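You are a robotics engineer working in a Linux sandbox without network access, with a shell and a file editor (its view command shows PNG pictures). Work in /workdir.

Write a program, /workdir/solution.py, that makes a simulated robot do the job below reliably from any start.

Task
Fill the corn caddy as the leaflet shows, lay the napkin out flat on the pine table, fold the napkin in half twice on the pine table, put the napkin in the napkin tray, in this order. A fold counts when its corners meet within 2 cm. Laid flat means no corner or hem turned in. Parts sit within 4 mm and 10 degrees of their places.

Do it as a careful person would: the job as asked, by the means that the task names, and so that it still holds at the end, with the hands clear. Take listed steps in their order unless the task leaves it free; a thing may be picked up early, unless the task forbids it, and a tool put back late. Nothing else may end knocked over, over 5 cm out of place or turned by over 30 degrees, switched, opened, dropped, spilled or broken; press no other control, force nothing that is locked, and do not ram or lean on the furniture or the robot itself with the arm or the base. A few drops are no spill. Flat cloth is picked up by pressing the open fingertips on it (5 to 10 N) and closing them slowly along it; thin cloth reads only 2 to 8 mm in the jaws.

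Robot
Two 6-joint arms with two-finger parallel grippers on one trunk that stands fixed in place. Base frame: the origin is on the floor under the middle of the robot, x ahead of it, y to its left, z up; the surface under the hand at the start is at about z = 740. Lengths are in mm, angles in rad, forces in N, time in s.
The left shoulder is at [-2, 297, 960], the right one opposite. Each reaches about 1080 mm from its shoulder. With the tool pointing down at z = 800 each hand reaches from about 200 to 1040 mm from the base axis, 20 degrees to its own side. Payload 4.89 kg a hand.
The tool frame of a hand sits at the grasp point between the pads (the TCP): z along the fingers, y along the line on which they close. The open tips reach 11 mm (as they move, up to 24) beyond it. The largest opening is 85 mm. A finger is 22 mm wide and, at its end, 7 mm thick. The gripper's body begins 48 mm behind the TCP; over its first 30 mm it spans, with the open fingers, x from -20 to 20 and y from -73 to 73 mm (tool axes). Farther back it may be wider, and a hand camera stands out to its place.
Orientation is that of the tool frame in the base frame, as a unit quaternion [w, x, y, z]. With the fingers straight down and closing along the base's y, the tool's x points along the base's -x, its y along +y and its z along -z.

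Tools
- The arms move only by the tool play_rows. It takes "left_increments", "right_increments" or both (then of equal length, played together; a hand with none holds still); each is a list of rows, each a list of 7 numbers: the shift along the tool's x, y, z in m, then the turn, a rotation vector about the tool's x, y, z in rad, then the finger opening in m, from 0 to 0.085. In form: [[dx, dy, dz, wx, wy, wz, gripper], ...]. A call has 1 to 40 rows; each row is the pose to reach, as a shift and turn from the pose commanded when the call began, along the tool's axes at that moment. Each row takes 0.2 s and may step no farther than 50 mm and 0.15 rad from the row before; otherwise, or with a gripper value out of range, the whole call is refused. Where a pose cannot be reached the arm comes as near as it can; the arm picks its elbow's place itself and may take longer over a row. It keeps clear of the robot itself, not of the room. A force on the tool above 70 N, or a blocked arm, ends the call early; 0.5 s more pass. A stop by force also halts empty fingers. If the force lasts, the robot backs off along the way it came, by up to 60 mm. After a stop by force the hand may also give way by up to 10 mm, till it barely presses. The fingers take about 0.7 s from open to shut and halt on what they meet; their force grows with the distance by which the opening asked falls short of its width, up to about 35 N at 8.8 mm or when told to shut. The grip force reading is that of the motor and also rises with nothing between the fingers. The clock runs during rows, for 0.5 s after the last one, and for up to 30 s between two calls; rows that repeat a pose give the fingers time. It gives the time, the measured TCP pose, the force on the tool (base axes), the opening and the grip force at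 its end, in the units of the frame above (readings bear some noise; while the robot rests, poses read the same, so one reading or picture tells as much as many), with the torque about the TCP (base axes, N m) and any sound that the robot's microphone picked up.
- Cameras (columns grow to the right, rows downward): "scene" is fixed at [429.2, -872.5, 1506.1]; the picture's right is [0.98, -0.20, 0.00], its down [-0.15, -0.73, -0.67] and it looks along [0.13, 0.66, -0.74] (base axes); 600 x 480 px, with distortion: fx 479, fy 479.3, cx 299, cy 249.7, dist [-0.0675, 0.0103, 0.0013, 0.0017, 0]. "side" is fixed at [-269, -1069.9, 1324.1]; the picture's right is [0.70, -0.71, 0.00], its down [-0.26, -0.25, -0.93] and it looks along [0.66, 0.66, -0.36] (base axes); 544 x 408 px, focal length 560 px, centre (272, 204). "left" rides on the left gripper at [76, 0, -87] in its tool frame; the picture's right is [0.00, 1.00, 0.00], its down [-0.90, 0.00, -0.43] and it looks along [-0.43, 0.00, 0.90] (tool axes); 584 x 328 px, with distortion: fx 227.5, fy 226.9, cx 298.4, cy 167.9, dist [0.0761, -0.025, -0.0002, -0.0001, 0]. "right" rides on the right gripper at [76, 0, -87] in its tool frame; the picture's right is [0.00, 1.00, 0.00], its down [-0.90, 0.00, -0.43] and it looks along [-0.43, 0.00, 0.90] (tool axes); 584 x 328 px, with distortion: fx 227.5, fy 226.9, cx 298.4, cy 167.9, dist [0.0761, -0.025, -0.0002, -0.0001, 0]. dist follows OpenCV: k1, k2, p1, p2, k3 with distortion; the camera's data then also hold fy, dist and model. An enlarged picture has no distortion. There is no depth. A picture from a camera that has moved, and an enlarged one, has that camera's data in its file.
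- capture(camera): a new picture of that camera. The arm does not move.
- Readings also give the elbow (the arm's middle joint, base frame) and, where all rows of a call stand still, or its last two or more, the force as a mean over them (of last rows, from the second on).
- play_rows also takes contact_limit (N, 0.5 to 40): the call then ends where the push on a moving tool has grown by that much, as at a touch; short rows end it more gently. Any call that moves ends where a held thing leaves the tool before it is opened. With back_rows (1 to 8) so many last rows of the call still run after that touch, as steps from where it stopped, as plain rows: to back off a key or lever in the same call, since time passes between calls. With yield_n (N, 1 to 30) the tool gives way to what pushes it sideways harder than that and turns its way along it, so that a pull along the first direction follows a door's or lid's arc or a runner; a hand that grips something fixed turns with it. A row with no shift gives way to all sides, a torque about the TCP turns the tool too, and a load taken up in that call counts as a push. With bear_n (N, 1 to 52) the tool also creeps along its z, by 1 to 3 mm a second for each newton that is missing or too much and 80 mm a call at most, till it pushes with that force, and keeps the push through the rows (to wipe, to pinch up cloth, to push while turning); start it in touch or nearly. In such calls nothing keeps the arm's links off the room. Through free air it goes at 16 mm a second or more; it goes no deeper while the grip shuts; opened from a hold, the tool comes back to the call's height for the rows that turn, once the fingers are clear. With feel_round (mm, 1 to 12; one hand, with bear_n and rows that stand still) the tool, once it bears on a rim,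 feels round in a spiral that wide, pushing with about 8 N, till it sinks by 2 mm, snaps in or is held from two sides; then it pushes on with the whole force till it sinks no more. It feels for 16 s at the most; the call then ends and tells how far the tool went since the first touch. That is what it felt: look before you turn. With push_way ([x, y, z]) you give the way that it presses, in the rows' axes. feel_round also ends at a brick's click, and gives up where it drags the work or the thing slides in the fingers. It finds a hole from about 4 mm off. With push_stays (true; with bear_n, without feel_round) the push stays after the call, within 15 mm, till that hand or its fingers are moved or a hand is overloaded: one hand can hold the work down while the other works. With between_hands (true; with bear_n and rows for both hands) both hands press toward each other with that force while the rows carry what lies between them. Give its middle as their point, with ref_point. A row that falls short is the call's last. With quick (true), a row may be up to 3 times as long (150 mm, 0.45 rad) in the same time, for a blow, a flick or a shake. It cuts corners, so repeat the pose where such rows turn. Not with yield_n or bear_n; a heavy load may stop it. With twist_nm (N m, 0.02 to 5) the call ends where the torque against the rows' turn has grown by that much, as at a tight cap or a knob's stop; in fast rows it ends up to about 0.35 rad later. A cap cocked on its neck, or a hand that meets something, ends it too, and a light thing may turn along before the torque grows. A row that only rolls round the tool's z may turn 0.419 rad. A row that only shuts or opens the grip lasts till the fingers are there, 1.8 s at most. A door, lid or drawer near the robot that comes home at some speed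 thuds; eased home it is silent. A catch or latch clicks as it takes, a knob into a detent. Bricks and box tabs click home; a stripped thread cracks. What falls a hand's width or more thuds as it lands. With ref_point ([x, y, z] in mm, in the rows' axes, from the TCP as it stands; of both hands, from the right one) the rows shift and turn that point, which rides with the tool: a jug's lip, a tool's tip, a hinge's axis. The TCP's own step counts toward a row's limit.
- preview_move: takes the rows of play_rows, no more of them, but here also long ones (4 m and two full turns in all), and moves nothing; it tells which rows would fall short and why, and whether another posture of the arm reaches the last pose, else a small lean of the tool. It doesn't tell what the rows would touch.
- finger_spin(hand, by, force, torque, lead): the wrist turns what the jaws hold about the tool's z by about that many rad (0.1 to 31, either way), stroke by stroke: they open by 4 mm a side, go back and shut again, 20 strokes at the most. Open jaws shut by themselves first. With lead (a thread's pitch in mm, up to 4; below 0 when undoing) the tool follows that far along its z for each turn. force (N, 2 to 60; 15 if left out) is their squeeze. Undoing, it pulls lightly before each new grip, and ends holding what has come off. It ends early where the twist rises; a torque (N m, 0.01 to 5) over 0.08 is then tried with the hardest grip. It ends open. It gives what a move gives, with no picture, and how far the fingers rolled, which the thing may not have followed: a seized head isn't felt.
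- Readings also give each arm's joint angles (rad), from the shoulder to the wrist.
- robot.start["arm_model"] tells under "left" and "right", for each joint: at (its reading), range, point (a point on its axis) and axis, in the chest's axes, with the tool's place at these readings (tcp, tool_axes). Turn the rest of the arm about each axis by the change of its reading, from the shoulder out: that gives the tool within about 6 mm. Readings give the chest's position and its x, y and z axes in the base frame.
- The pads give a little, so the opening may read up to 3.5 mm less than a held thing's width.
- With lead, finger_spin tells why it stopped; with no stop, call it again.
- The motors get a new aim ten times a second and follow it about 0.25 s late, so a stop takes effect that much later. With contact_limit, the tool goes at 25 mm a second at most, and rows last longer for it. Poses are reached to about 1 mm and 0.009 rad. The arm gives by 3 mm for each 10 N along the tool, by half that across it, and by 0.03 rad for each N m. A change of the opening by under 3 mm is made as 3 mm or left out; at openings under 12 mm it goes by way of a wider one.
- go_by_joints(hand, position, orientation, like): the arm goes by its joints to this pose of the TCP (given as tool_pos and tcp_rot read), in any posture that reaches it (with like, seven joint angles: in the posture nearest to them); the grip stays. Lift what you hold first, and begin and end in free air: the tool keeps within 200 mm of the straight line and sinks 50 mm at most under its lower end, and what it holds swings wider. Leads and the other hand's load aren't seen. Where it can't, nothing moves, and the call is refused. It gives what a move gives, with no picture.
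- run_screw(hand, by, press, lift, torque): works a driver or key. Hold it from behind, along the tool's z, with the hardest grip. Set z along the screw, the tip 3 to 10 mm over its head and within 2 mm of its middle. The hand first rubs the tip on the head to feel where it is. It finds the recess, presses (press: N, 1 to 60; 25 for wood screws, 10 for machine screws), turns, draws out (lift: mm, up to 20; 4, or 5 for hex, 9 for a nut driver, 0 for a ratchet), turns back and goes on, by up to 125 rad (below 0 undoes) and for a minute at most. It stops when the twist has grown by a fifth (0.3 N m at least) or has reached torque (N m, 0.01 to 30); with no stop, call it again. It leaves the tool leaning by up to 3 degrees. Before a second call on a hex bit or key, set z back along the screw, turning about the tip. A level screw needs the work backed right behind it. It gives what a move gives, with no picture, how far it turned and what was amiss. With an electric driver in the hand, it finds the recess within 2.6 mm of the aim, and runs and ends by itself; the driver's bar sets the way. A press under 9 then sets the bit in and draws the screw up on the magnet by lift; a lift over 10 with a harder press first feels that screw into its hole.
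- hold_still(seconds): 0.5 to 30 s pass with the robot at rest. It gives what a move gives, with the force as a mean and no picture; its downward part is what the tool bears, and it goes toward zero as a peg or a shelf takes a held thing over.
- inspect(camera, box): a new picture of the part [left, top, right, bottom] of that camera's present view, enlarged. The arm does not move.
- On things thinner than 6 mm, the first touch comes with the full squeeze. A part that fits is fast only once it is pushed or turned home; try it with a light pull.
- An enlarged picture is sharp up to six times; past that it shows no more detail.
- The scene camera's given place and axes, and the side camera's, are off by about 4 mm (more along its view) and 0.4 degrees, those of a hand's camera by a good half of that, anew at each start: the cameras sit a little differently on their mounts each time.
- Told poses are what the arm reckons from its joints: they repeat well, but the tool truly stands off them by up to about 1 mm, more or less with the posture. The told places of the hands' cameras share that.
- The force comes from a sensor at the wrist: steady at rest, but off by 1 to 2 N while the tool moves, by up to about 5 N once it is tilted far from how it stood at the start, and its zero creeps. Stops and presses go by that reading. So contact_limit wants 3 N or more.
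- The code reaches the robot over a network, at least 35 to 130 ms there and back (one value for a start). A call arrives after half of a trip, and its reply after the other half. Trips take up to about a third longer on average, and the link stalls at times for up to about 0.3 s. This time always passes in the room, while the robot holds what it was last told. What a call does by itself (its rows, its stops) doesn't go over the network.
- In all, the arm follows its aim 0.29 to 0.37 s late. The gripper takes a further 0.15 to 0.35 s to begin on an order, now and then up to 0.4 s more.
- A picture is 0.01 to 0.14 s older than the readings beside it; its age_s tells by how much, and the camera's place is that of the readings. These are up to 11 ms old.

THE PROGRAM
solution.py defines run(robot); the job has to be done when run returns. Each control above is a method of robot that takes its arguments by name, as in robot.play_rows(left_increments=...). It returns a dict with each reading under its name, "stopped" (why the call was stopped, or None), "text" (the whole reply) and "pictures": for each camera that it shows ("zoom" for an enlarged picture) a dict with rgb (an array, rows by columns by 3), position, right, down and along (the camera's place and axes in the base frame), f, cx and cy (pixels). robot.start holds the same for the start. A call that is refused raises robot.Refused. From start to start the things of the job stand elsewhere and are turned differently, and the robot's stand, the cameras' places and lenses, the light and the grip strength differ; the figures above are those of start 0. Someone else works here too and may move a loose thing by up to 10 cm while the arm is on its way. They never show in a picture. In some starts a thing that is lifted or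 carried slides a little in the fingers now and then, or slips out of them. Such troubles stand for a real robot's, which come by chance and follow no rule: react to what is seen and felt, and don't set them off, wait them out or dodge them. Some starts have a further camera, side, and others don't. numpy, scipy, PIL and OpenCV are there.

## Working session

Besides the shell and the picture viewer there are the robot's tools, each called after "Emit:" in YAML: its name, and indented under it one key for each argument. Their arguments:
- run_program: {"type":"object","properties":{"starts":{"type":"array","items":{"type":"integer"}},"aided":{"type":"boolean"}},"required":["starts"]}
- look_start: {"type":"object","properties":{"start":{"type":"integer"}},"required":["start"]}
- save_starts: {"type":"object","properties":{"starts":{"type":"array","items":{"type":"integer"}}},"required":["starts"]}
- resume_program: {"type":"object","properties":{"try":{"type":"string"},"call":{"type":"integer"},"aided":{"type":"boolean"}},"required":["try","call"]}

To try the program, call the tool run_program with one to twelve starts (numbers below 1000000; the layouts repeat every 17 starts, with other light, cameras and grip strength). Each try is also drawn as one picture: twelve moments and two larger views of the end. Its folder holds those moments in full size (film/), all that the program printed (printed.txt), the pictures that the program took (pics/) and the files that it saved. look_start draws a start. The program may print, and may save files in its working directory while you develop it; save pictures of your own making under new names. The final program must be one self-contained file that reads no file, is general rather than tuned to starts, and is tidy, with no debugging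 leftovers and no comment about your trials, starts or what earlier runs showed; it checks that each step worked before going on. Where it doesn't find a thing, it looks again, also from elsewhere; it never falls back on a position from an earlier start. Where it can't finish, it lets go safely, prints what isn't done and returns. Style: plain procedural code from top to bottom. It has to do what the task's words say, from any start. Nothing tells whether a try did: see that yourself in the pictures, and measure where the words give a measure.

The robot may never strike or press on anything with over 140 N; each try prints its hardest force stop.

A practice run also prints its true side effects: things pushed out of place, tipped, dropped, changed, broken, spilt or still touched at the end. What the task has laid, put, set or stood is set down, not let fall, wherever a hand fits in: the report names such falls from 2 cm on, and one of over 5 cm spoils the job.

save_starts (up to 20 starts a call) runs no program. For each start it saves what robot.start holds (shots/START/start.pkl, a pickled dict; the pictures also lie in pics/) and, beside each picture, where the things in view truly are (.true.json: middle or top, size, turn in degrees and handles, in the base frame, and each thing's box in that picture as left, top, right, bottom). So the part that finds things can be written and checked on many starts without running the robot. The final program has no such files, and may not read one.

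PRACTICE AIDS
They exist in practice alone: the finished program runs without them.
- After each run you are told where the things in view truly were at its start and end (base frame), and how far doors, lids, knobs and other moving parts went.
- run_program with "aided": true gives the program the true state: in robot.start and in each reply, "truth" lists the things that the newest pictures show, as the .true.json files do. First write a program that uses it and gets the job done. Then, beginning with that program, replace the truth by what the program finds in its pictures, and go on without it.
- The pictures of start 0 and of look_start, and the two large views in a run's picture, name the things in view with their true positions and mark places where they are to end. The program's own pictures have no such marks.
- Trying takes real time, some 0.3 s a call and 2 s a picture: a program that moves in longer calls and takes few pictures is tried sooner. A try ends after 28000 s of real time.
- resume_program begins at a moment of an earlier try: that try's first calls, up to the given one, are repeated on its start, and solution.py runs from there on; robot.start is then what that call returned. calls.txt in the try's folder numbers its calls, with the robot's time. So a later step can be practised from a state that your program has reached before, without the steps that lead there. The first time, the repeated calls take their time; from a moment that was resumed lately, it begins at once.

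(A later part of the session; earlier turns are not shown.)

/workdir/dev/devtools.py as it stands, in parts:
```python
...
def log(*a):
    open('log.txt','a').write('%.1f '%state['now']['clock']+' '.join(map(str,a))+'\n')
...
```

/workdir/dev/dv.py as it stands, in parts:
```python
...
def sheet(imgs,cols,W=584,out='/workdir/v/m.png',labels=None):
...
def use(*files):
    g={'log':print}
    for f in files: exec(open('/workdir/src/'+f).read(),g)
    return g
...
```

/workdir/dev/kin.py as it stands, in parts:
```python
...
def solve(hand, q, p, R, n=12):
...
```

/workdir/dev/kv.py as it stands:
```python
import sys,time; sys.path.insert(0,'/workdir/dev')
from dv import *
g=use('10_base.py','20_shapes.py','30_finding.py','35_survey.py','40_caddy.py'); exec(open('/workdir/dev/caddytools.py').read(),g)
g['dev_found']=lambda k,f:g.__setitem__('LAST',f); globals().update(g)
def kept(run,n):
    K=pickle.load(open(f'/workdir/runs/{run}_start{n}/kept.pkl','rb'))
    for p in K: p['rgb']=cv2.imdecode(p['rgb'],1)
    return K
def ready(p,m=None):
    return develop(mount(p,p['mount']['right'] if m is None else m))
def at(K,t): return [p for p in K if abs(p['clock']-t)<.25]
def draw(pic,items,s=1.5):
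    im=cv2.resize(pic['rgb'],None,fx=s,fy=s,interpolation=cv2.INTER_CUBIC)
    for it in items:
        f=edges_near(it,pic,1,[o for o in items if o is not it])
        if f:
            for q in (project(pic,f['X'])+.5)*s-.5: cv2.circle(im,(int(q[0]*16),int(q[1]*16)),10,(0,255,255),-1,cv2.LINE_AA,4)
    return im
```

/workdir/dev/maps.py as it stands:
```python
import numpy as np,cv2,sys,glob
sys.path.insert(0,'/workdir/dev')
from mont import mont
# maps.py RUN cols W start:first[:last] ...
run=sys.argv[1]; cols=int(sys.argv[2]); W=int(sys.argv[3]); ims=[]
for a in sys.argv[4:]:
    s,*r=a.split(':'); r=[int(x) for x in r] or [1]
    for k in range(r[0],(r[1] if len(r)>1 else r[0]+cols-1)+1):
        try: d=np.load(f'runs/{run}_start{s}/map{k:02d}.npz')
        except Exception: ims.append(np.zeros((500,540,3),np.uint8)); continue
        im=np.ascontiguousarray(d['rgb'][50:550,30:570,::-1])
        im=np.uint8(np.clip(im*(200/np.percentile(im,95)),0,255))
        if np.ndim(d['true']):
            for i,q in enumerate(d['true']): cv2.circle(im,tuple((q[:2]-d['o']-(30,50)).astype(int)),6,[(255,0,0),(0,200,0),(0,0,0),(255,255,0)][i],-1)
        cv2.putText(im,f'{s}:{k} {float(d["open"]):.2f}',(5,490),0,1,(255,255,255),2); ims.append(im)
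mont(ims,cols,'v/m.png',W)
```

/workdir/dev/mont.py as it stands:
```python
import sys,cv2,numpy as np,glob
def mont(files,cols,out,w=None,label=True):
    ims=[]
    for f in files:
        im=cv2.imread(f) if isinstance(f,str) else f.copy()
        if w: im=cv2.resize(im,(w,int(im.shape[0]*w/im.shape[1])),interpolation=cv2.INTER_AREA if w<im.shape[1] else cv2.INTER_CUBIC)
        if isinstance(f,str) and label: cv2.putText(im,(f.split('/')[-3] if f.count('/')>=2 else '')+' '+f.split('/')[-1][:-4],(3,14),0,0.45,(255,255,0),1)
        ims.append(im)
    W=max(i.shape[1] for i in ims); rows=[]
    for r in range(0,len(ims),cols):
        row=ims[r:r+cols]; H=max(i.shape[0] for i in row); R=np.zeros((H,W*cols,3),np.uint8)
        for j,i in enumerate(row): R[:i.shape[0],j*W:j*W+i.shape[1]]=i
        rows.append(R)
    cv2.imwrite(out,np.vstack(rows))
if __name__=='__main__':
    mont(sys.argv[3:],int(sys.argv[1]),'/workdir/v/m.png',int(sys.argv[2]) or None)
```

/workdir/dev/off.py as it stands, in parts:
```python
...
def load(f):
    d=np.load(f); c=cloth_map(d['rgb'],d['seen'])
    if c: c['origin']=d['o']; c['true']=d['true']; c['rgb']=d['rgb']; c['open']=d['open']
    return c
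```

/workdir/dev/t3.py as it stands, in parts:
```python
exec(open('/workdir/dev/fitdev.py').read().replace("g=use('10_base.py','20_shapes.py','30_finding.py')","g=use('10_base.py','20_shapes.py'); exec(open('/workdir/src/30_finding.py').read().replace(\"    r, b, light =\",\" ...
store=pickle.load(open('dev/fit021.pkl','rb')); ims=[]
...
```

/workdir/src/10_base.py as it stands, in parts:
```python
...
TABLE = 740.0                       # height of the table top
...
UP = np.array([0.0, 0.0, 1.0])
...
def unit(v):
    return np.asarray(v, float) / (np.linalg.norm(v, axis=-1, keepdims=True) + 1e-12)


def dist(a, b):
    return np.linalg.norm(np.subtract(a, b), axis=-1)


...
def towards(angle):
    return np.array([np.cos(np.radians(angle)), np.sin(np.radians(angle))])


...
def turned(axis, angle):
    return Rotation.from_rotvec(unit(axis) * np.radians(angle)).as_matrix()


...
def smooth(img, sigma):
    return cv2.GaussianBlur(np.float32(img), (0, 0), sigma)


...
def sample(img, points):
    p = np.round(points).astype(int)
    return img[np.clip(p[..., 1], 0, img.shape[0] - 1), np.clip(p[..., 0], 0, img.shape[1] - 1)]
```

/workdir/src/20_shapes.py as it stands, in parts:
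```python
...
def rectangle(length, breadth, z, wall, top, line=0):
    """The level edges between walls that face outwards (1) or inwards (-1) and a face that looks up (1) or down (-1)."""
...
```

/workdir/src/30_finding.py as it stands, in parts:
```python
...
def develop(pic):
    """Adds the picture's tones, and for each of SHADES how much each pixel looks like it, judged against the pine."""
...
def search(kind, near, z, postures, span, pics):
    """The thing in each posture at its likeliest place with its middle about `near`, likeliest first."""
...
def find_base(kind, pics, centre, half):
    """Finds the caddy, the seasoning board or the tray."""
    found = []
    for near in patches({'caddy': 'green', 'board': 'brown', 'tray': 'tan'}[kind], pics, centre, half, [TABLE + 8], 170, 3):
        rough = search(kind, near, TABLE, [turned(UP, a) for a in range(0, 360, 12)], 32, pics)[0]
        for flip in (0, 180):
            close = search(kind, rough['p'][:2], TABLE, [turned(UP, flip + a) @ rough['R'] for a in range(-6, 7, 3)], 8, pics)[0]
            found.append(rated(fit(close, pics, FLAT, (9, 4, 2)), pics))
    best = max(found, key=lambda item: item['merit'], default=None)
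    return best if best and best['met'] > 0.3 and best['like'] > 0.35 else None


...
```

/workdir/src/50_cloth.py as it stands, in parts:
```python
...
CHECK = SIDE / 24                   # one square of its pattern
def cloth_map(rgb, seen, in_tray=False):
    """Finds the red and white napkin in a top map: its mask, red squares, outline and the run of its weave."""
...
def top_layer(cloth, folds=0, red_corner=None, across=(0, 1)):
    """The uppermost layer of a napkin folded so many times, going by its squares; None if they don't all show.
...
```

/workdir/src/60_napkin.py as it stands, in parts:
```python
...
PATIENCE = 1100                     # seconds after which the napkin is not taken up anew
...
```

```bash
cd /workdir; cat > dev/t11.py <<'E'
import sys,glob,json,re; sys.path.insert(0,'/workdir/dev')
from kv import *
def pic_of(f):
    p=json.load(open(f[:-3]+'json')); p={k:np.array(v) if isinstance(v,list) else v for k,v in p.items()}
    p['rgb']=cv2.imread(f)[...,::-1].copy(); p['opening']=85
    A=np.array([p['right'],p['down'],p['along']]); T=np.array([[0,1,0],[-.9,0,-.43],[-.43,0,.9]]); R=A.T@T
    p['tool']=(p['position']-R@(76,0,-87),R); return develop(p)
def tray_pics(runs):
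    for d in sorted(sum([glob.glob(f'/workdir/runs/{r}_start*') for r in runs],[])):
        fs=sorted(glob.glob(d+'/pics/*.png')); L=[l for l in open(d+'/log.txt') if ' tray [' in l]
        lefts=[k for k,f in enumerate(fs) if f.endswith('_left.png') and '000_' not in f]
        if len(L)!=len(lefts): continue
        for k,l in zip(lefts,L):
            m=re.findall(r'\[([^\]]*)\]',l); p,e=[np.array(x.split(),float) for x in m[:2]]
            yield d[14:],fs[k],fs[k+1],p-e,e
if __name__=='__main__':
    ims=[];lab=[]
    for name,f0,f1,true,e in tray_pics(['053']):
        if name[-2:] not in('41','47','37','35'): continue
        for f,half in((f0,330),(f1,120)):
            p=pic_of(f); t=find_base('tray',[p],true,half)
            print(name,e,t and ((t['p'][:2]-true).round(1),round(t['met'],2),round(t['like'],2)))
            ims.append(draw(p,[t] if t else [],1)); lab.append(name)
        ims.append(np.uint8(255*p['shades'][...,8])); lab.append('tan')
    sheet(ims,6,320,labels=lab)
E
python3 dev/t11.py
```

```text
053_start35 [-3.8  8. ] (array([-3.1,  7.4]), np.float64(0.65), np.float64(0.91))
053_start35 [-3.8  8. ] (array([-3.7,  8. ]), np.float64(0.57), np.float64(0.92))
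053_start35 [-3.4  8.3] (array([-4.8,  7.4]), np.float64(0.63), np.float64(0.91))
053_start35 [-3.4  8.3] (array([-3.8,  8.6]), np.float64(0.57), np.float64(0.93))
053_start37 [6.1 0.5] (array([1. , 5.5]), np.float64(0.67), np.float64(0.91))
053_start37 [6.1 0.5] (array([0.7, 0.1]), np.float64(0.66), np.float64(0.91))
053_start37 [0.4 0.6] (array([0.8, 5.2]), np.float64(0.67), np.float64(0.9))
053_start37 [0.4 0.6] (array([6.3, 0.2]), np.float64(0.55), np.float64(0.85))
053_start41 [-2.1  3.7] (array([-1.8,  0.4]), np.float64(0.59), np.float64(0.83))
053_start41 [-2.1  3.7] None
053_start41 [ 1.  41.7] (array([-2.1,  7.3]), np.float64(0.64), np.float64(0.87))
053_start41 [ 1.  41.7] (array([ 5. , 87.3]), np.float64(0.36), np.float64(0.74))
053_start47 [-1.8 43.1] (array([-1.6,  7.7]), np.float64(0.66), np.float64(0.91))
053_start47 [-1.8 43.1] (array([-1.6, 78.3]), np.float64(0.44), np.float64(0.79))
```

View /workdir/v/m.png

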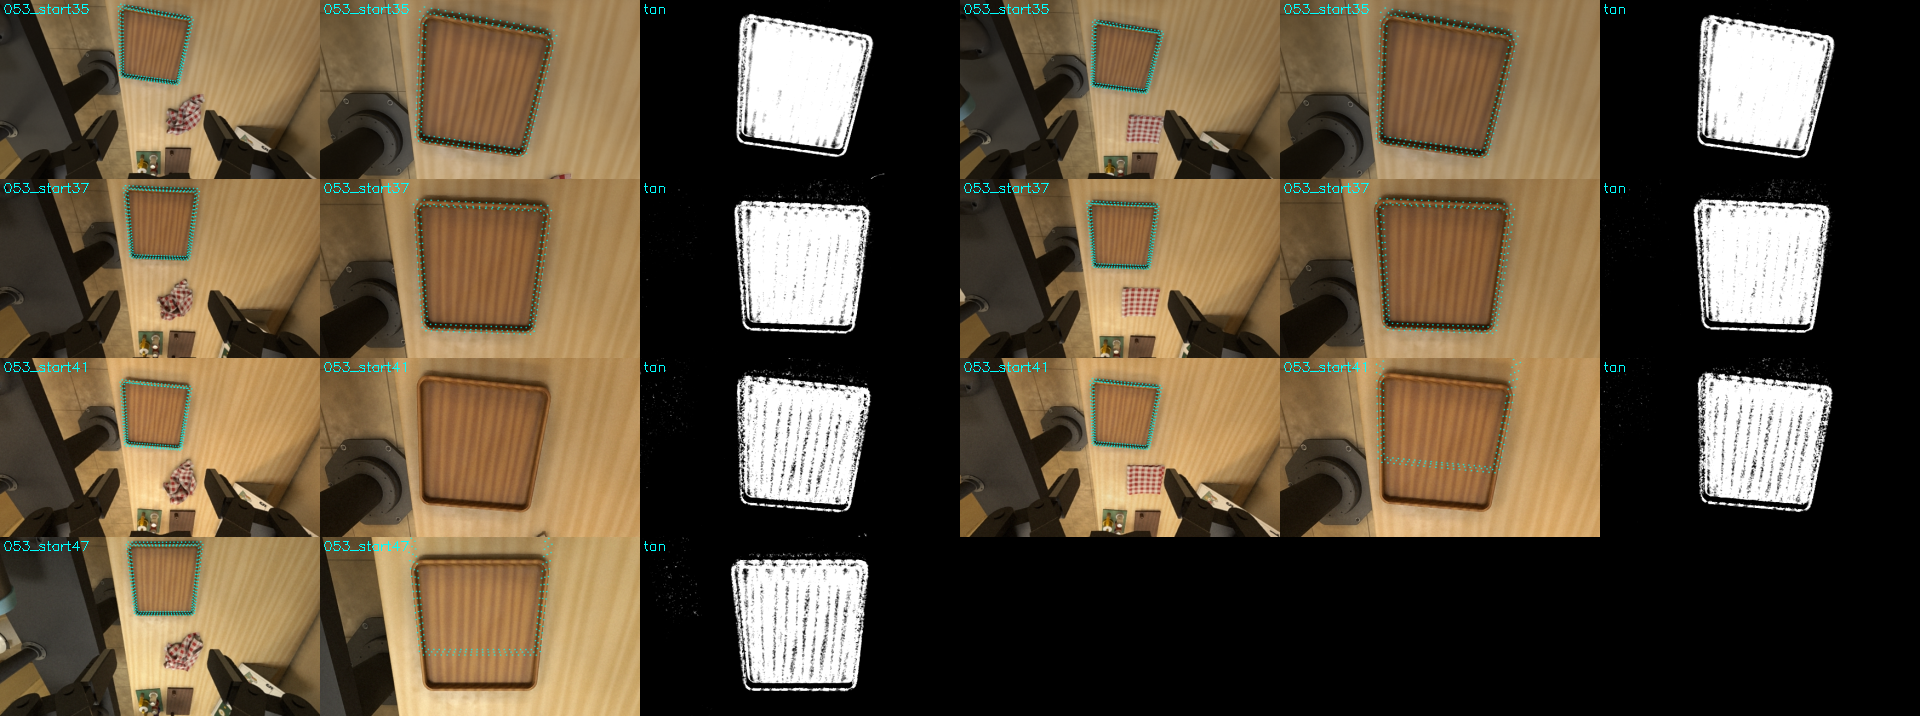

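```bash
cd /workdir; python3 - <<'E'
import re
s=open('src/30_finding.py').read()
s=s.replace("""        rough = search(kind, near, TABLE, [turned(UP, a) for a in range(0, 360, 12)], 32, pics)[0]
""","""        rough = search(kind, near, TABLE, [turned(UP, a) for a in range(0, 360, 12)], 32, pics)[0]
        rough = search(kind, rough['p'][:2], TABLE, [turned(UP, a) for a in range(0, 360, 12)], 32, pics)[0]
""")
open('/tmp/30_try.py','w').write(s)
E
cat > dev/t12.py <<'E'
import sys; sys.path.insert(0,'/workdir/dev')
from t11 import *
from multiprocessing import Pool
g2=use('10_base.py','20_shapes.py'); exec(open('/tmp/30_try.py').read(),g2)
def one(a):
    name,f0,f1,true,e=a; out=[]
    P=[pic_of(f0),pic_of(f1)]
    for fb in (find_base,g2['find_base']):
        for p in P:
            t=fb('tray',[p],true+(13,-21),330); out.append(t and (*(t['p'][:2]-true).round().astype(int).tolist(),round(float(t['met']),2)))
    return name,out
with Pool(4) as pool:
    for r in pool.map(one,list(tray_pics(['044','051','053']))): print(*r)
E
nproc; time python3 dev/t12.py
```

```text
2
044_start0 [(2, 16, 0.65), (0, 2, 0.64), (2, 16, 0.65), (0, 2, 0.64)]
044_start10 [(0, 5, 0.6), (-2, 5, 0.47), (0, 5, 0.6), (-2, 5, 0.47)]
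044_start11 [(-1, 5, 0.59), (-1, 3, 0.58), (-1, 5, 0.59), (-1, 3, 0.58)]
044_start11 [(-2, 2, 0.59), (-2, 3, 0.67), (-2, 2, 0.59), (-2, 3, 0.67)]
044_start12 [(8, 2, 0.58), (9, -2, 0.55), (3, 2, 0.68), (9, -2, 0.55)]
044_start13 [(6, 1, 0.57), (1, 0, 0.69), (6, 1, 0.57), (1, 0, 0.69)]
044_start14 [(4, 3, 0.58), (2, 0, 0.45), (4, 3, 0.58), (2, 0, 0.45)]
044_start16 [(2, 5, 0.58), (0, 3, 0.47), (2, 5, 0.58), (0, 3, 0.47)]
044_start2 [(4, 5, 0.58), (3, 2, 0.54), (4, 5, 0.58), (3, 2, 0.54)]
044_start3 [(1, 5, 0.64), (1, 0, 0.67), (1, 5, 0.64), (1, 0, 0.67)]
044_start6 [(-1, 4, 0.65), (-1, 0, 0.6), (-1, 4, 0.65), (-1, 0, 0.6)]
044_start6 [(-1, 5, 0.65), (0, 1, 0.59), (-1, 5, 0.65), (0, 1, 0.59)]
044_start7 [(-1, 2, 0.68), (-1, 1, 0.66), (-1, 2, 0.68), (-1, 1, 0.66)]
044_start8 [(-1, 4, 0.59), (-1, 1, 0.61), (-1, 4, 0.59), (-2, 4, 0.55)]
051_start0 [(3, 14, 0.67), (2, 7, 0.67), (3, 14, 0.67), (2, 7, 0.67)]
051_start10 [(-1, 9, 0.55), (-1, 3, 0.51), (-1, 9, 0.55), (-1, 3, 0.51)]
051_start10 [(0, 5, 0.56), (-2, 5, 0.47), (0, 5, 0.56), (-2, 5, 0.47)]
051_start11 [(-1, 5, 0.59), (-1, 2, 0.61), (-1, 5, 0.59), (-1, 2, 0.61)]
051_start11 [(-2, 3, 0.59), (-2, 1, 0.65), (-2, 3, 0.59), (-2, 1, 0.65)]
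051_start12 [(7, 2, 0.61), (3, -2, 0.67), (3, 2, 0.67), (3, -2, 0.67)]
051_start12 [(3, 1, 0.63), (9, -3, 0.55), (3, 1, 0.63), (9, -3, 0.55)]
051_start13 [(1, 2, 0.67), (1, 1, 0.68), (1, 2, 0.67), (1, 1, 0.68)]
051_start13 [(0, 5, 0.71), (1, 0, 0.68), (0, 5, 0.71), (1, 0, 0.68)]
051_start14 [(3, 4, 0.59), (2, 1, 0.46), (3, 4, 0.59), (2, 1, 0.46)]
051_start14 [(2, 4, 0.58), (2, 1, 0.4), (2, 4, 0.58), (2, 1, 0.4)]
051_start16 [(1, 4, 0.59), (0, 3, 0.48), (1, 4, 0.59), (0, 3, 0.48)]
051_start16 [(1, 6, 0.58), (1, 3, 0.52), (1, 6, 0.58), (1, 3, 0.52)]
051_start2 [(4, 5, 0.59), (4, 2, 0.52), (4, 5, 0.59), (4, 2, 0.52)]
051_start2 [(4, 5, 0.58), (4, 5, 0.49), (4, 5, 0.58), (4, 5, 0.49)]
051_start6 [(0, 4, 0.63), (0, 0, 0.59), (0, 4, 0.63), (0, 0, 0.59)]
051_start6 [(-1, 5, 0.64), (0, 0, 0.6), (-1, 5, 0.64), (0, 0, 0.6)]
051_start7 [(-1, 6, 0.65), (-2, 0, 0.66), (-1, 6, 0.65), (-2, 0, 0.66)]
051_start8 [(-1, 5, 0.6), (-7, 1, 0.46), (-1, 5, 0.6), (-7, 1, 0.46)]
051_start8 [(0, 4, 0.59), (-1, 2, 0.53), (0, 4, 0.59), (-1, 2, 0.53)]
053_start34 [(-1, 14, 0.67), (-1, 6, 0.66), (-1, 14, 0.67), (-1, 6, 0.66)]
053_start34 [(-2, 4, 0.72), (-2, -1, 0.63), (-2, 4, 0.72), (-2, -1, 0.63)]
053_start35 [(-3, 7, 0.65), (-4, 8, 0.57), (-3, 7, 0.65), (-4, 8, 0.57)]
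053_start35 [(-5, 7, 0.64), (-4, 9, 0.57), (-5, 7, 0.64), (-4, 9, 0.57)]
053_start37 [(1, 6, 0.67), (1, 6, 0.66), (1, 6, 0.67), (1, 6, 0.66)]
053_start37 [(1, 5, 0.67), (1, 0, 0.65), (1, 5, 0.67), (1, 0, 0.65)]
053_start38 [(-1, 2, 0.63), (-2, 1, 0.52), (-1, 2, 0.63), (-2, 1, 0.52)]
053_start38 [(-1, 3, 0.62), (-1, -2, 0.54), (-1, 3, 0.62), (-1, -2, 0.54)]
053_start39 [(0, 3, 0.57), (-1, 2, 0.51), (0, 3, 0.57), (-1, 2, 0.51)]
053_start41 [(-2, 0, 0.59), (-2, 8, 0.55), (-2, 0, 0.59), (-2, 8, 0.55)]
053_start41 [(-3, 0, 0.59), (-2, 8, 0.53), (-3, 0, 0.59), (-2, 8, 0.53)]
053_start43 [(3, 5, 0.58), (3, 5, 0.5), (3, 5, 0.58), (3, 5, 0.5)]
053_start43 [(2, 7, 0.63), (3, 5, 0.46), (2, 7, 0.63), (3, 5, 0.46)]
053_start44 [(2, 1, 0.61), (1, 1, 0.51), (2, 1, 0.61), (1, 1, 0.51)]
053_start45 [(-2, 4, 0.61), (-3, 3, 0.51), (-2, 4, 0.61), (-3, 3, 0.51)]
053_start45 [(-3, 6, 0.61), (-2, 2, 0.53), (-3, 6, 0.61), (-2, 2, 0.53)]
053_start47 [(-2, 5, 0.64), (-2, 3, 0.66), (-2, 5, 0.64), (-2, 3, 0.66)]
053_start48 [(-1, 3, 0.61), (-2, 5, 0.5), (-1, 3, 0.61), (-2, 5, 0.5)]
053_start49 [(1, 3, 0.66), (0, -2, 0.62), (1, 3, 0.66), (0, -2, 0.62)]
053_start49 [(1, 2, 0.64), (1, 3, 0.59), (1, 2, 0.64), (1, 3, 0.59)]
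real	0m43.851s
user	1m18.125s
sys	0m0.811s
```

```bash
cd /workdir; python3 dev/maps.py 053 8 240 35:16:23 39:9:13 38:8:10 39:20:25 41:9:10 41:11:13 47:12:14 44:1:2 44:3:8 45:1:2 ; for s in 35 39 38 41; do grep -E "PASS|pinch|lifted|FOLD1|VIEW" runs/053_start$s/log.txt | sed -n '/FOLD1/,$p' | sed -E 's/^[0-9.]+ //; s/ +real.*//; s/array//; s/\[\[.*\]\]//' | tr '\n' '|'; echo; echo; done
```

```text
FOLD1|pinch 0  [3.2, 3.2]|lifted  [2.3, 2.0]|VIEW 11=0.50   H |VIEW 12=0.49   H |VIEW 13=0.25   Q30 |VIEW 14=0.26   Q18 |VIEW 15 none|VIEW 16=0.27   Q18 |PASS None|VIEW 17=0.28|PASS (([0.6, 0.8]), False, True)|pinch 0  [8.5, 4.3]|lifted  [7.2, 2.3]|VIEW 18=0.26|PASS (([ 0.9, -0.3]), False, True)|pinch 0  [3.2, 2.9]|lifted  [2.9, 2.9]|VIEW 19=0.26|PASS (([0.7, 0.7]), False, True)|pinch 0  [2.9, 3.2]|lifted  [2.9, 3.2]|VIEW 20=0.22|PASS (([-1. , -0.3]), False, True)|pinch 0  [3.6, 3.6]|lifted  [3.6, 3.2]|VIEW 21=0.28|PASS (([ 0.8, -0.5]), False, True)|pinch 0  [4.0, 3.2]|lifted  [4.0, 2.9]|VIEW 22=0.26|PASS (([ 0.7, -0.7]), False, True)|pinch 0  [6.5, 6.8]|lifted  [4.3, 2.9]|VIEW 23=0.27|PASS (([1. , 0.3]), False, True)|pinch 0  [8.5, 7.9]|lifted  [2.9, 2.3]|VIEW 24=0.71|VIEW 25=0.97 (0.96) f6/11 z [19,2,1,1]|

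FOLD1|pinch 0  [2.4, 2.4]|VIEW 6=0.50   H |VIEW 7=0.50   H |VIEW 8=0.25|VIEW 9=0.26|PASS (([-1.,  0.]), False, True)|pinch 0  [4.0, 2.8]|lifted  [3.6, 2.8]|VIEW 10=0.30|PASS (([-0., -1.]), False, True)|pinch 0  [3.6, 2.8]|lifted  [2.0, 2.4]|VIEW 11=0.31|PASS (([ 0.7, -0.7]), False, True)|pinch 0  [1.6, 1.6]|VIEW 12=0.38|PASS (([ 0.6, -0.8]), False, False)|pinch 0  [7.2, 2.0]|lifted  [2.0, 2.0]|VIEW 13=0.57|VIEW 14=0.97 (0.96) f3/9 z [1,1,16,1]|VIEW 15=0.98 (0.98) f2/8 z [1,1,16,1]|VIEW 16=0.99 (0.99) f2/6 z [1,14,1,9]|FOLD1|pinch 0  [2.0, 4.0]|lifted  [2.0, 1.6]|VIEW 17=0.50   H |VIEW 18=0.50   H |VIEW 19=0.25   Q26 |VIEW 20=0.26   Q26 |PASS (([-1.,  0.]), False, True)|pinch 0  [4.8, 2.4]|lifted  [4.4, 2.4]|VIEW 21=0.22|PASS (([ 1. , -0.3]), False, True)|pinch 0  [5.6, 4.4]|lifted  [5.2, 2.4]|VIEW 22=0.25|PASS (([ 0.9, -0.5]), False, True)|pinch 0  [4.4, 1.6]|lifted  [2.0, 1.6]|VIEW 23=0.34|PASS (([0.6, 0.8]), False, True)|pinch 0  [2.4, 3.2]|lifted  [2.4, 3.2]|VIEW 24=0.28|PASS (([ 0.8, -0.6]), False, True)|pinch 0  [4.4, 4.0]|lifted  [2.4, 2.0]|VIEW 25=0.73|

FOLD1|pinch 0  [2.0, 4.0]|lifted  [2.0, 2.0]|VIEW 5=0.50   H |VIEW 6=0.49   H |VIEW 7=0.25   Q24 |VIEW 8=0.26   Q24 |PASS (([-1., -0.]), False, True)|pinch 0  [4.8, 5.2]|lifted  [2.0, 2.4]|VIEW 9=0.51|PASS (([-0., -1.]), True, False)|pinch 0  [2.8, 2.0]|VIEW 10=0.76|VIEW 11=0.99 (0.99) f4/4 z [1,2,1,13]|FOLD1|pinch 0  [2.0, 3.2]|lifted  [2.0, 2.0]|VIEW 12=0.50   H |VIEW 13=0.50   H |VIEW 14=0.25   Q7 |VIEW 15=0.25   Q8 |

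FOLD1|pinch 0  [4.4, 3.2]|lifted  [2.0, 2.0]|VIEW 8=0.49   H |VIEW 9=0.49   H |PASS (([ 0., -1.]), True, False)|pinch 0  [4.0, 2.4]|lifted  [2.4, 2.4]|VIEW 10=0.54|PASS (([0.5, 0.9]), False, False)|pinch 0  [2.0, 4.8]|lifted  [2.0, 2.0]|VIEW 11=0.62|VIEW 12=0.78|PASS (([-0., -1.]), True, False)|pinch 0  [4.0, 4.4]|lifted  [2.0, 2.0]|VIEW 13=0.87|VIEW 14=0.99 (1.00) f2/6 z [1,1,1,6]|FOLD1|pinch 0  [2.0, 4.4]|lifted  [2.0, 2.0]|VIEW 15=0.50   H |VIEW 16=0.50   H |VIEW 17=0.25   Q30 |VIEW 18=0.23   Q31 |
```

View /workdir/v/m.png

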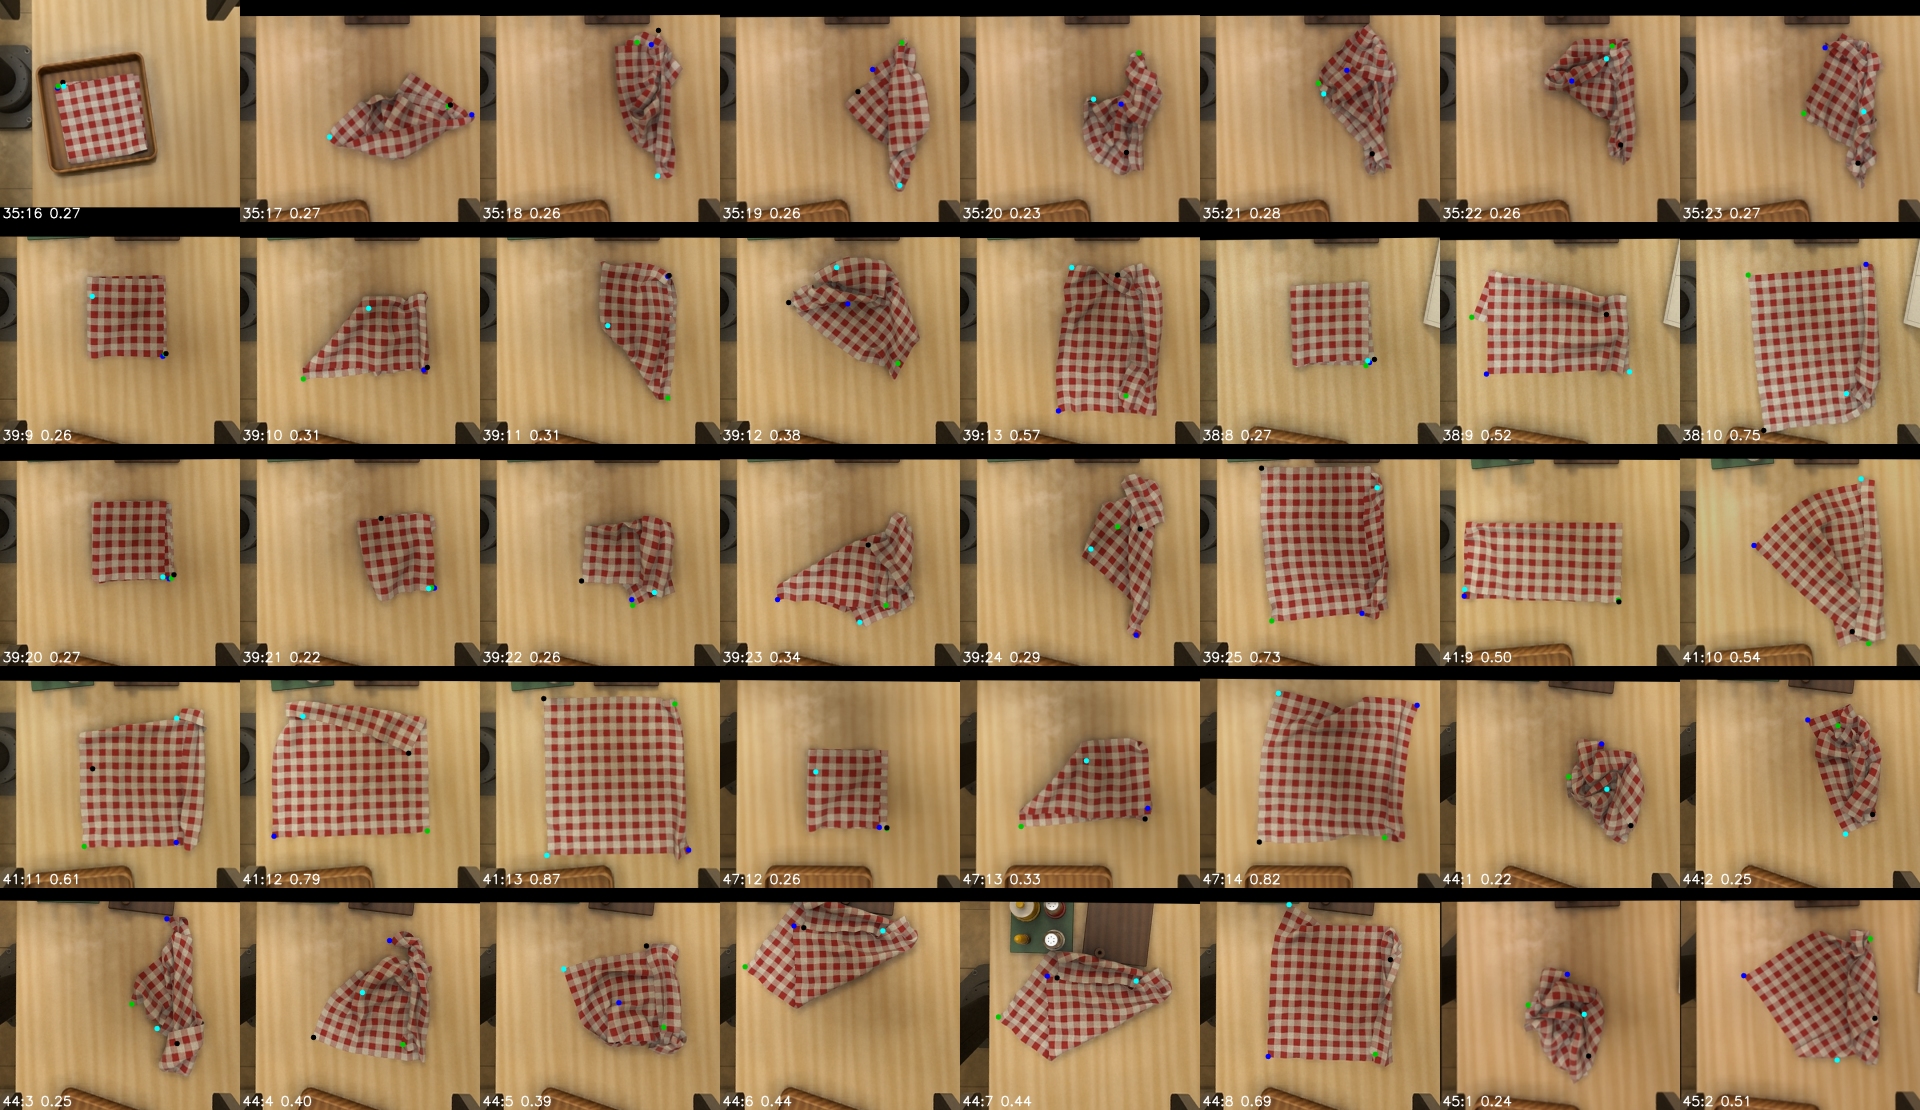

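```bash
cd /workdir
cat > dev/fs.py <<'E'
# all folded views with truth: (name, stage, map file, red_corner, across, mirrored, in_tray)
import sys,glob,re,pickle,numpy as np,cv2; sys.path.insert(0,'/workdir/dev')
from dv import *
g=use('10_base.py','50_cloth.py','60_napkin.py'); g['log']=lambda *a:0; globals().update(g)
def cloth_of(f,tray=False):
    d=np.load(f); c=cloth_map(d['rgb'],d['seen'],tray)
    if c: c.update(origin=d['o'],true=d['true'],rgb=d['rgb'])
    return c
def collect(runs):
    out=[]
    for r in runs:
        for d in sorted(glob.glob(f'/workdir/runs/{r}_start*')):
            try: L=open(d+'/log.txt').read().split('\n')
            except Exception: continue
            no=int(d.split('start')[1])%17; stage=None; last=None; way=1; yaw=0
            if no==1 and r in('051','044','054','055','056','057'): continue
            for l in L:
                m=re.search(r'VIEW (\d+)=([\d.]+)',l)
                if m:
                    f=d+'/map%02d.npz'%int(m.group(1)); share=float(m.group(2))
                    if stage=='FOLD1': out.append((d[14:]+':'+m.group(1),1,f,red,(0,1),False,False)); stage=None
                    elif stage=='FOLD2' and share<.4: out.append((d[14:]+':'+m.group(1),2,f,red if no==11 else -red,(0,1),False,False)); stage=None
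                    elif stage=='TRAY':
                        c=cloth_of(f,True); facing=np.degrees(np.angle(c['weave'].sum()))/4; ahead=way*towards(facing); side=towards(facing+90); x,y=red
                        rc,hs=(y*ahead-way*x*side,-ahead) if no!=11 else (way*x*ahead+y*side,side)
                        out.append((d[14:]+':'+m.group(1),2,f,rc,hs,way>0,True)); stage=None
                    last=f
                w=l.split()
                if len(w)>1 and w[1] in('FOLD1','FOLD2','TRAY'):
                    stage=w[1]
                    if stage=='FOLD1': red=top_layer(cloth_of(last))['red_corner']
                if len(w)>1 and w[1] in('PASS','TURN','LOST'): stage=None
                if len(w)>2 and w[1]=='way': way=int(w[2])
    return out
if __name__=='__main__':
    S=collect(sys.argv[1:]); pickle.dump(S,open('/workdir/dev/fs.pkl','wb')); print(len(S))
E
python3 dev/fs.py 044 051 053
cat > dev/t13.py <<'E'
import sys; sys.path.insert(0,'/workdir/dev')
from fs import *
S=pickle.load(open('/workdir/dev/fs.pkl','rb')); ims=[]; lab=[]
for name,folds,f,rc,across,mir,tray in S:
    c=cloth_of(f,tray); t=top_layer(c,folds,rc,across)
    if not t: print(name,'none'); continue
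    rim=t['rim']; k=c['true']
    ends=[(0,0,1,3),(0,-1,-1,1)] if folds==1 else [(0,-1,-1,1)] if mir else [(0,0,1,3)]
    for s,i,d,o in ends:
        P=rim[0,i]; e1=unit(rim[0,i+3*d]-P); e2=unit((rim[3,-4] if i==0 else rim[1,3])-P)
        U,V=np.meshgrid(np.arange(-15,45,.4),np.arange(-15,45,.4)); px=np.float32(P-c['origin']+U[...,None]*e1+V[...,None]*e2)
        im=cv2.remap(c['rgb'],px[...,0],px[...,1],cv2.INTER_CUBIC); im=np.uint8(np.clip(im*(220/np.percentile(c['rgb'],95)),0,255))
        cv2.rectangle(im,(37,37),(74,74),(0,255,255),1)
        for j,q in enumerate(k):
            uv=np.linalg.solve(np.c_[e1,e2],q[:2]-P)
            if dist(uv,0)<45: cv2.circle(im,tuple(((uv+15)*2.5).astype(int)),2,[(0,0,255),(0,160,0),(0,0,0),(0,255,255)][j],-1)
        ims.append(im); lab.append(name.replace('_start',' ')[1:]+'HQT'[folds-1+tray])
sheet(ims,13,150,labels=lab); print(len(ims))
E
python3 dev/t13.py
```

```text
71
99
```

View /workdir/v/m.png

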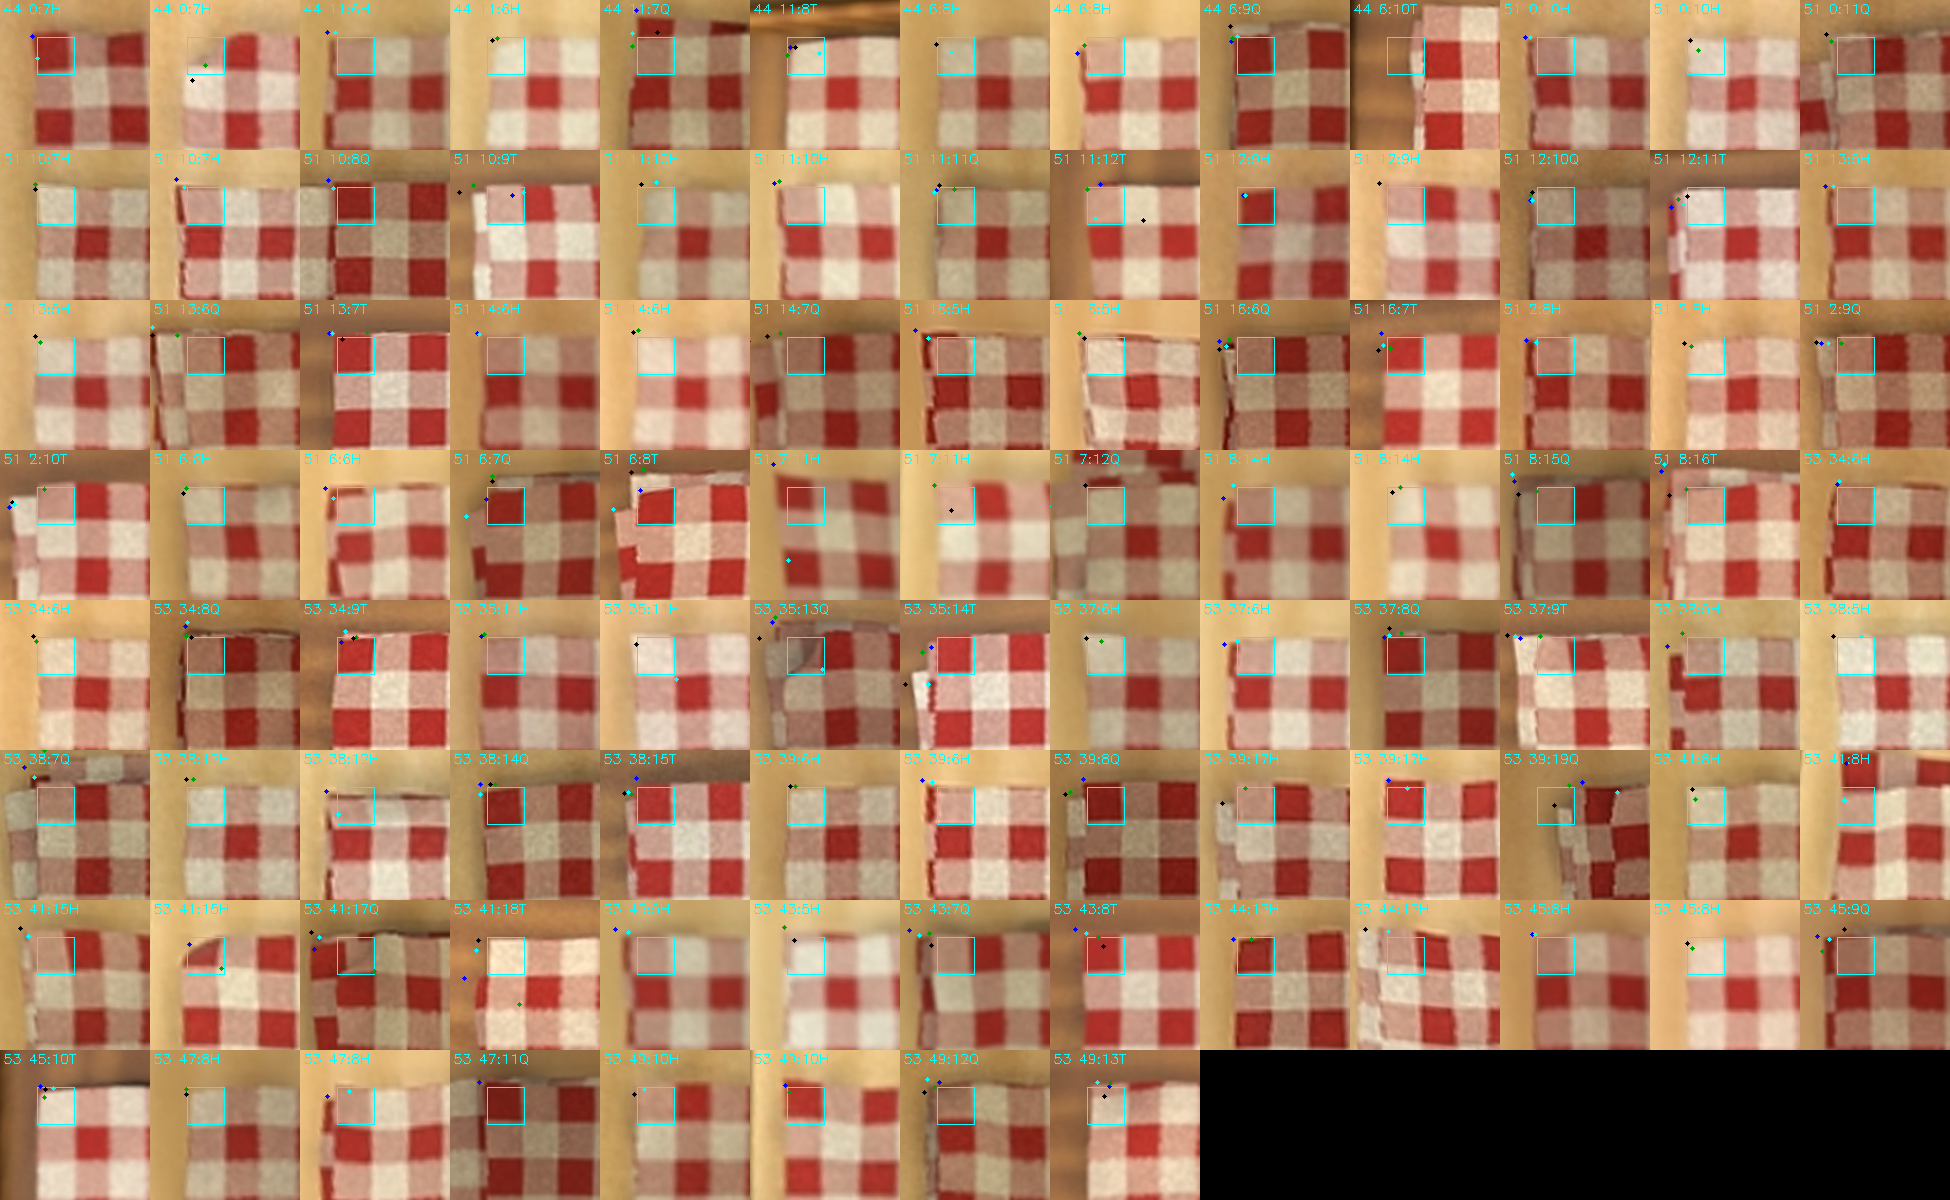

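```bash
cd /workdir; cat > dev/t14.py <<'E'
import sys; sys.path.insert(0,'/workdir/dev')
from fs import *
S=pickle.load(open('/workdir/dev/fs.pkl','rb')); R=[]
for name,folds,f,rc,across,mir,tray in S:
    c=cloth_of(f,tray); t=top_layer(c,folds,rc,across)
    if not t: print(name,'none'); continue
    rim=t['rim']; k=c['true']; L=np.log(smooth(c['rgb'],0.8)+4)
    ends=[(0,1),(-1,-1)] if folds==1 else [(-1,-1)] if mir else [(0,1)]
    for i,d in ends:
        P=rim[0,i]; e1=unit(rim[0,i+3*d]-P); e2=unit((rim[3,-4] if i==0 else rim[1,3])-P)
        def col(uv):
            q=P-c['origin']+CHECK*np.array(uv)@np.array([e1,e2]); return np.median(sample(L,q),0)
        tri=np.array([(u,v) for u in np.arange(.2,.65,.07) for v in np.arange(.2,.65,.07) if u+v<.85])
        o,inn=col(tri),col(1-tri)
        cells=[col(tri+.15+np.array(s)) for s in ((2,2),(1,2),(2,1),(1,1))]
        ch=lambda x:np.array([x[0]-x[1],x[2]-x[1]])
        rg=np.array([ch(x)[0] for x in cells]); step=np.sort(rg)[1:3].mean()-rg.min()
        R.append((name+'HQT'[folds-1+tray],i,(ch(o)-ch(inn)).round(2),round(float(o[0]-inn[0]),2),(ch(o)-ch(cells[0])).round(2),round(float(o[0]-cells[0][0]),2),rg.round(2),round(float(dist(ch(o),ch(cells[0]))/step),2)))
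for r in sorted(R,key=lambda r:-r[-1])[:26]: print(*r)
print()
for r in sorted(R,key=lambda r:r[3])[:10]: print(*r)
E
python3 dev/t14.py
```

```text
053_start41:15H -1 [ 0.07 -0.06] -0.11 [-0.51 -0.04] -0.06 [1.13 0.24 0.24 0.06] 2.94
044_start6:10T -1 [ 0.18 -0.29] -0.25 [ 0.05 -0.27] -0.28 [0.29 1.24 0.1  0.29] 1.41
051_start12:9H 0 [-0.1  -0.14] 0.03 [-0.18 -0.15] 0.05 [1.22 0.31 0.32 0.11] 1.12
044_start0:7H -1 [-0.06 -0.16] 0.03 [-0.08 -0.17] -0.0 [0.27 1.16 0.08 0.27] 1.04
053_start35:13Q 0 [-0.2   0.03] -0.06 [-0.18  0.05] -0.11 [0.35 1.25 0.15 0.34] 0.96
053_start44:13H 0 [-0.04 -0.05] -0.0 [-0.14 -0.03] -0.01 [1.18 0.29 0.31 0.1 ] 0.7
051_start7:11H 0 [ 0.68 -0.05] -0.2 [-0.12 -0.01] 0.07 [1.14 0.26 0.27 0.09] 0.67
053_start38:12H -1 [ 0.09 -0.03] -0.09 [ 0.09 -0.05] -0.17 [0.21 0.04 1.   0.21] 0.62
053_start39:19Q 0 [ 0.08 -0.19] -0.03 [-0.09 -0.2 ] 0.12 [0.32 1.1  1.27 0.32] 0.56
044_start0:7H 0 [0.2  0.07] 0.02 [-0.08  0.04] 0.05 [1.23 0.31 0.32 0.1 ] 0.41
053_start41:17Q 0 [0.04 0.02] 0.08 [0.06 0.04] -0.05 [0.3  0.11 1.19 0.32] 0.36
053_start38:15T 0 [0.02 0.01] 0.03 [-0.05 -0.02] -0.01 [1.14 0.22 0.22 0.03] 0.31
044_start11:8T -1 [0.05 0.  ] -0.07 [ 0.05 -0.  ] -0.08 [0.07 0.25 0.25 1.16] 0.29
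053_start34:9T -1 [-0.    0.02] 0.01 [-0.05 -0.02] 0.01 [1.2  0.26 0.26 0.07] 0.28
053_start38:14Q 0 [ 0.03 -0.  ] -0.03 [-0.04  0.05] 0.02 [1.19 0.29 0.29 0.08] 0.28
044_start11:6H -1 [ 0.03 -0.05] -0.02 [ 0.03 -0.04] -0.03 [0.04 0.22 0.22 1.1 ] 0.27
051_start11:10H 0 [ 0.05 -0.04] -0.04 [ 0.03 -0.03] -0.05 [0.08 0.25 0.26 1.14] 0.25
051_start8:14H -1 [-0.   -0.04] -0.05 [ 0.02 -0.04] 0.0 [0.08 0.26 0.26 1.15] 0.23
053_start38:7Q 0 [ 0.01 -0.  ] -0.0 [-0.02  0.03] 0.07 [0.29 1.19 0.09 0.28] 0.21
053_start41:15H 0 [-0.01 -0.01] 0.01 [-0.03  0.02] 0.13 [0.29 1.15 0.1  0.27] 0.21
051_start6:7Q 0 [ 0.   -0.01] 0.01 [-0.04 -0.01] 0.06 [1.22 0.31 0.31 0.11] 0.2
053_start35:14T -1 [0.01 0.01] 0.04 [-0.04  0.01] 0.02 [1.13 0.25 0.24 0.05] 0.2
051_start10:8Q 0 [0.1  0.06] 0.02 [0.   0.04] -0.01 [1.2  0.29 0.31 0.1 ] 0.19
051_start2:8H 0 [0.01 0.02] 0.01 [-0.01  0.04] 0.08 [0.37 0.16 1.27 0.36] 0.19
051_start6:6H -1 [0.05 0.01] 0.01 [0.03 0.02] 0.05 [0.26 0.07 1.14 0.24] 0.19
053_start49:13T -1 [ 0.03 -0.01] -0.0 [ 0.03 -0.  ] -0.1 [0.1  0.28 0.28 1.17] 0.19

044_start6:10T -1 [ 0.18 -0.29] -0.25 [ 0.05 -0.27] -0.28 [0.29 1.24 0.1  0.29] 1.41
051_start7:11H 0 [ 0.68 -0.05] -0.2 [-0.12 -0.01] 0.07 [1.14 0.26 0.27 0.09] 0.67
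053_start41:15H -1 [ 0.07 -0.06] -0.11 [-0.51 -0.04] -0.06 [1.13 0.24 0.24 0.06] 2.94
053_start38:12H -1 [ 0.09 -0.03] -0.09 [ 0.09 -0.05] -0.17 [0.21 0.04 1.   0.21] 0.62
044_start11:8T -1 [0.05 0.  ] -0.07 [ 0.05 -0.  ] -0.08 [0.07 0.25 0.25 1.16] 0.29
053_start35:13Q 0 [-0.2   0.03] -0.06 [-0.18  0.05] -0.11 [0.35 1.25 0.15 0.34] 0.96
053_start49:12Q 0 [-0.  0.] -0.06 [0.01 0.01] -0.06 [0.31 0.1  1.24 0.3 ] 0.07
051_start8:14H -1 [-0.   -0.04] -0.05 [ 0.02 -0.04] 0.0 [0.08 0.26 0.26 1.15] 0.23
053_start44:13H -1 [-0.03 -0.03] -0.05 [-0.02 -0.01] -0.01 [0.28 1.14 0.09 0.25] 0.14
051_start11:10H 0 [ 0.05 -0.04] -0.04 [ 0.03 -0.03] -0.05 [0.08 0.25 0.26 1.14] 0.25
```

```bash
cd /workdir; cat > dev/t14.py <<'E'
import sys; sys.path.insert(0,'/workdir/dev')
from fs import *
S=pickle.load(open('/workdir/dev/fs.pkl','rb')); R=[]
for name,folds,f,rc,across,mir,tray in S:
    c=cloth_of(f,tray); t=top_layer(c,folds,rc,across)
    if not t: print(name,'none'); continue
    rim=t['rim']; k=c['true']; L=np.log(smooth(c['rgb'],0.6)+4)
    ends=[(0,1),(-1,-1)] if folds==1 else [(-1,-1)] if mir else [(0,1)]
    for i,d in ends:
        P=rim[0,i]; e1=unit(rim[0,i+3*d]-P); e2=unit((rim[3,-4] if i==0 else rim[1,3])-P)
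        s=np.linspace(.25,.75,9)[:,None]; w=np.linspace(-.12,.12,7)
        uv=np.dstack([s+w*np.minimum(s-.15,.85-s)*5,s-w*np.minimum(s-.15,.85-s)*5])
        prof=sample(L,P-c['origin']+CHECK*uv@np.array([e1,e2])).mean(1)
        U,V=np.meshgrid(np.arange(-10,30,.2),np.arange(-10,30,.2)); px=np.float32(P-c['origin']+U[...,None]*e1+V[...,None]*e2)
        im=cv2.remap(c['rgb'],px[...,0],px[...,1],cv2.INTER_CUBIC); im=np.uint8(np.clip(im*(220/np.percentile(im,95)),0,255))
        cv2.rectangle(im,(50,50),(124,124),(0,255,255),1)
        R.append((name[1:].replace('_start',' ')+'HQT'[folds-1+tray],round(float(np.ptp(prof,axis=0).max()),2),round(float(np.ptp(prof[:,0])),2),im))
R.sort(key=lambda r:-r[1]); sheet([r[3] for r in R[:27]],9,210,labels=['%s %.2f %.2f'%r[:3] for r in R])
E
python3 dev/t14.py
```

```text
(no output)
```

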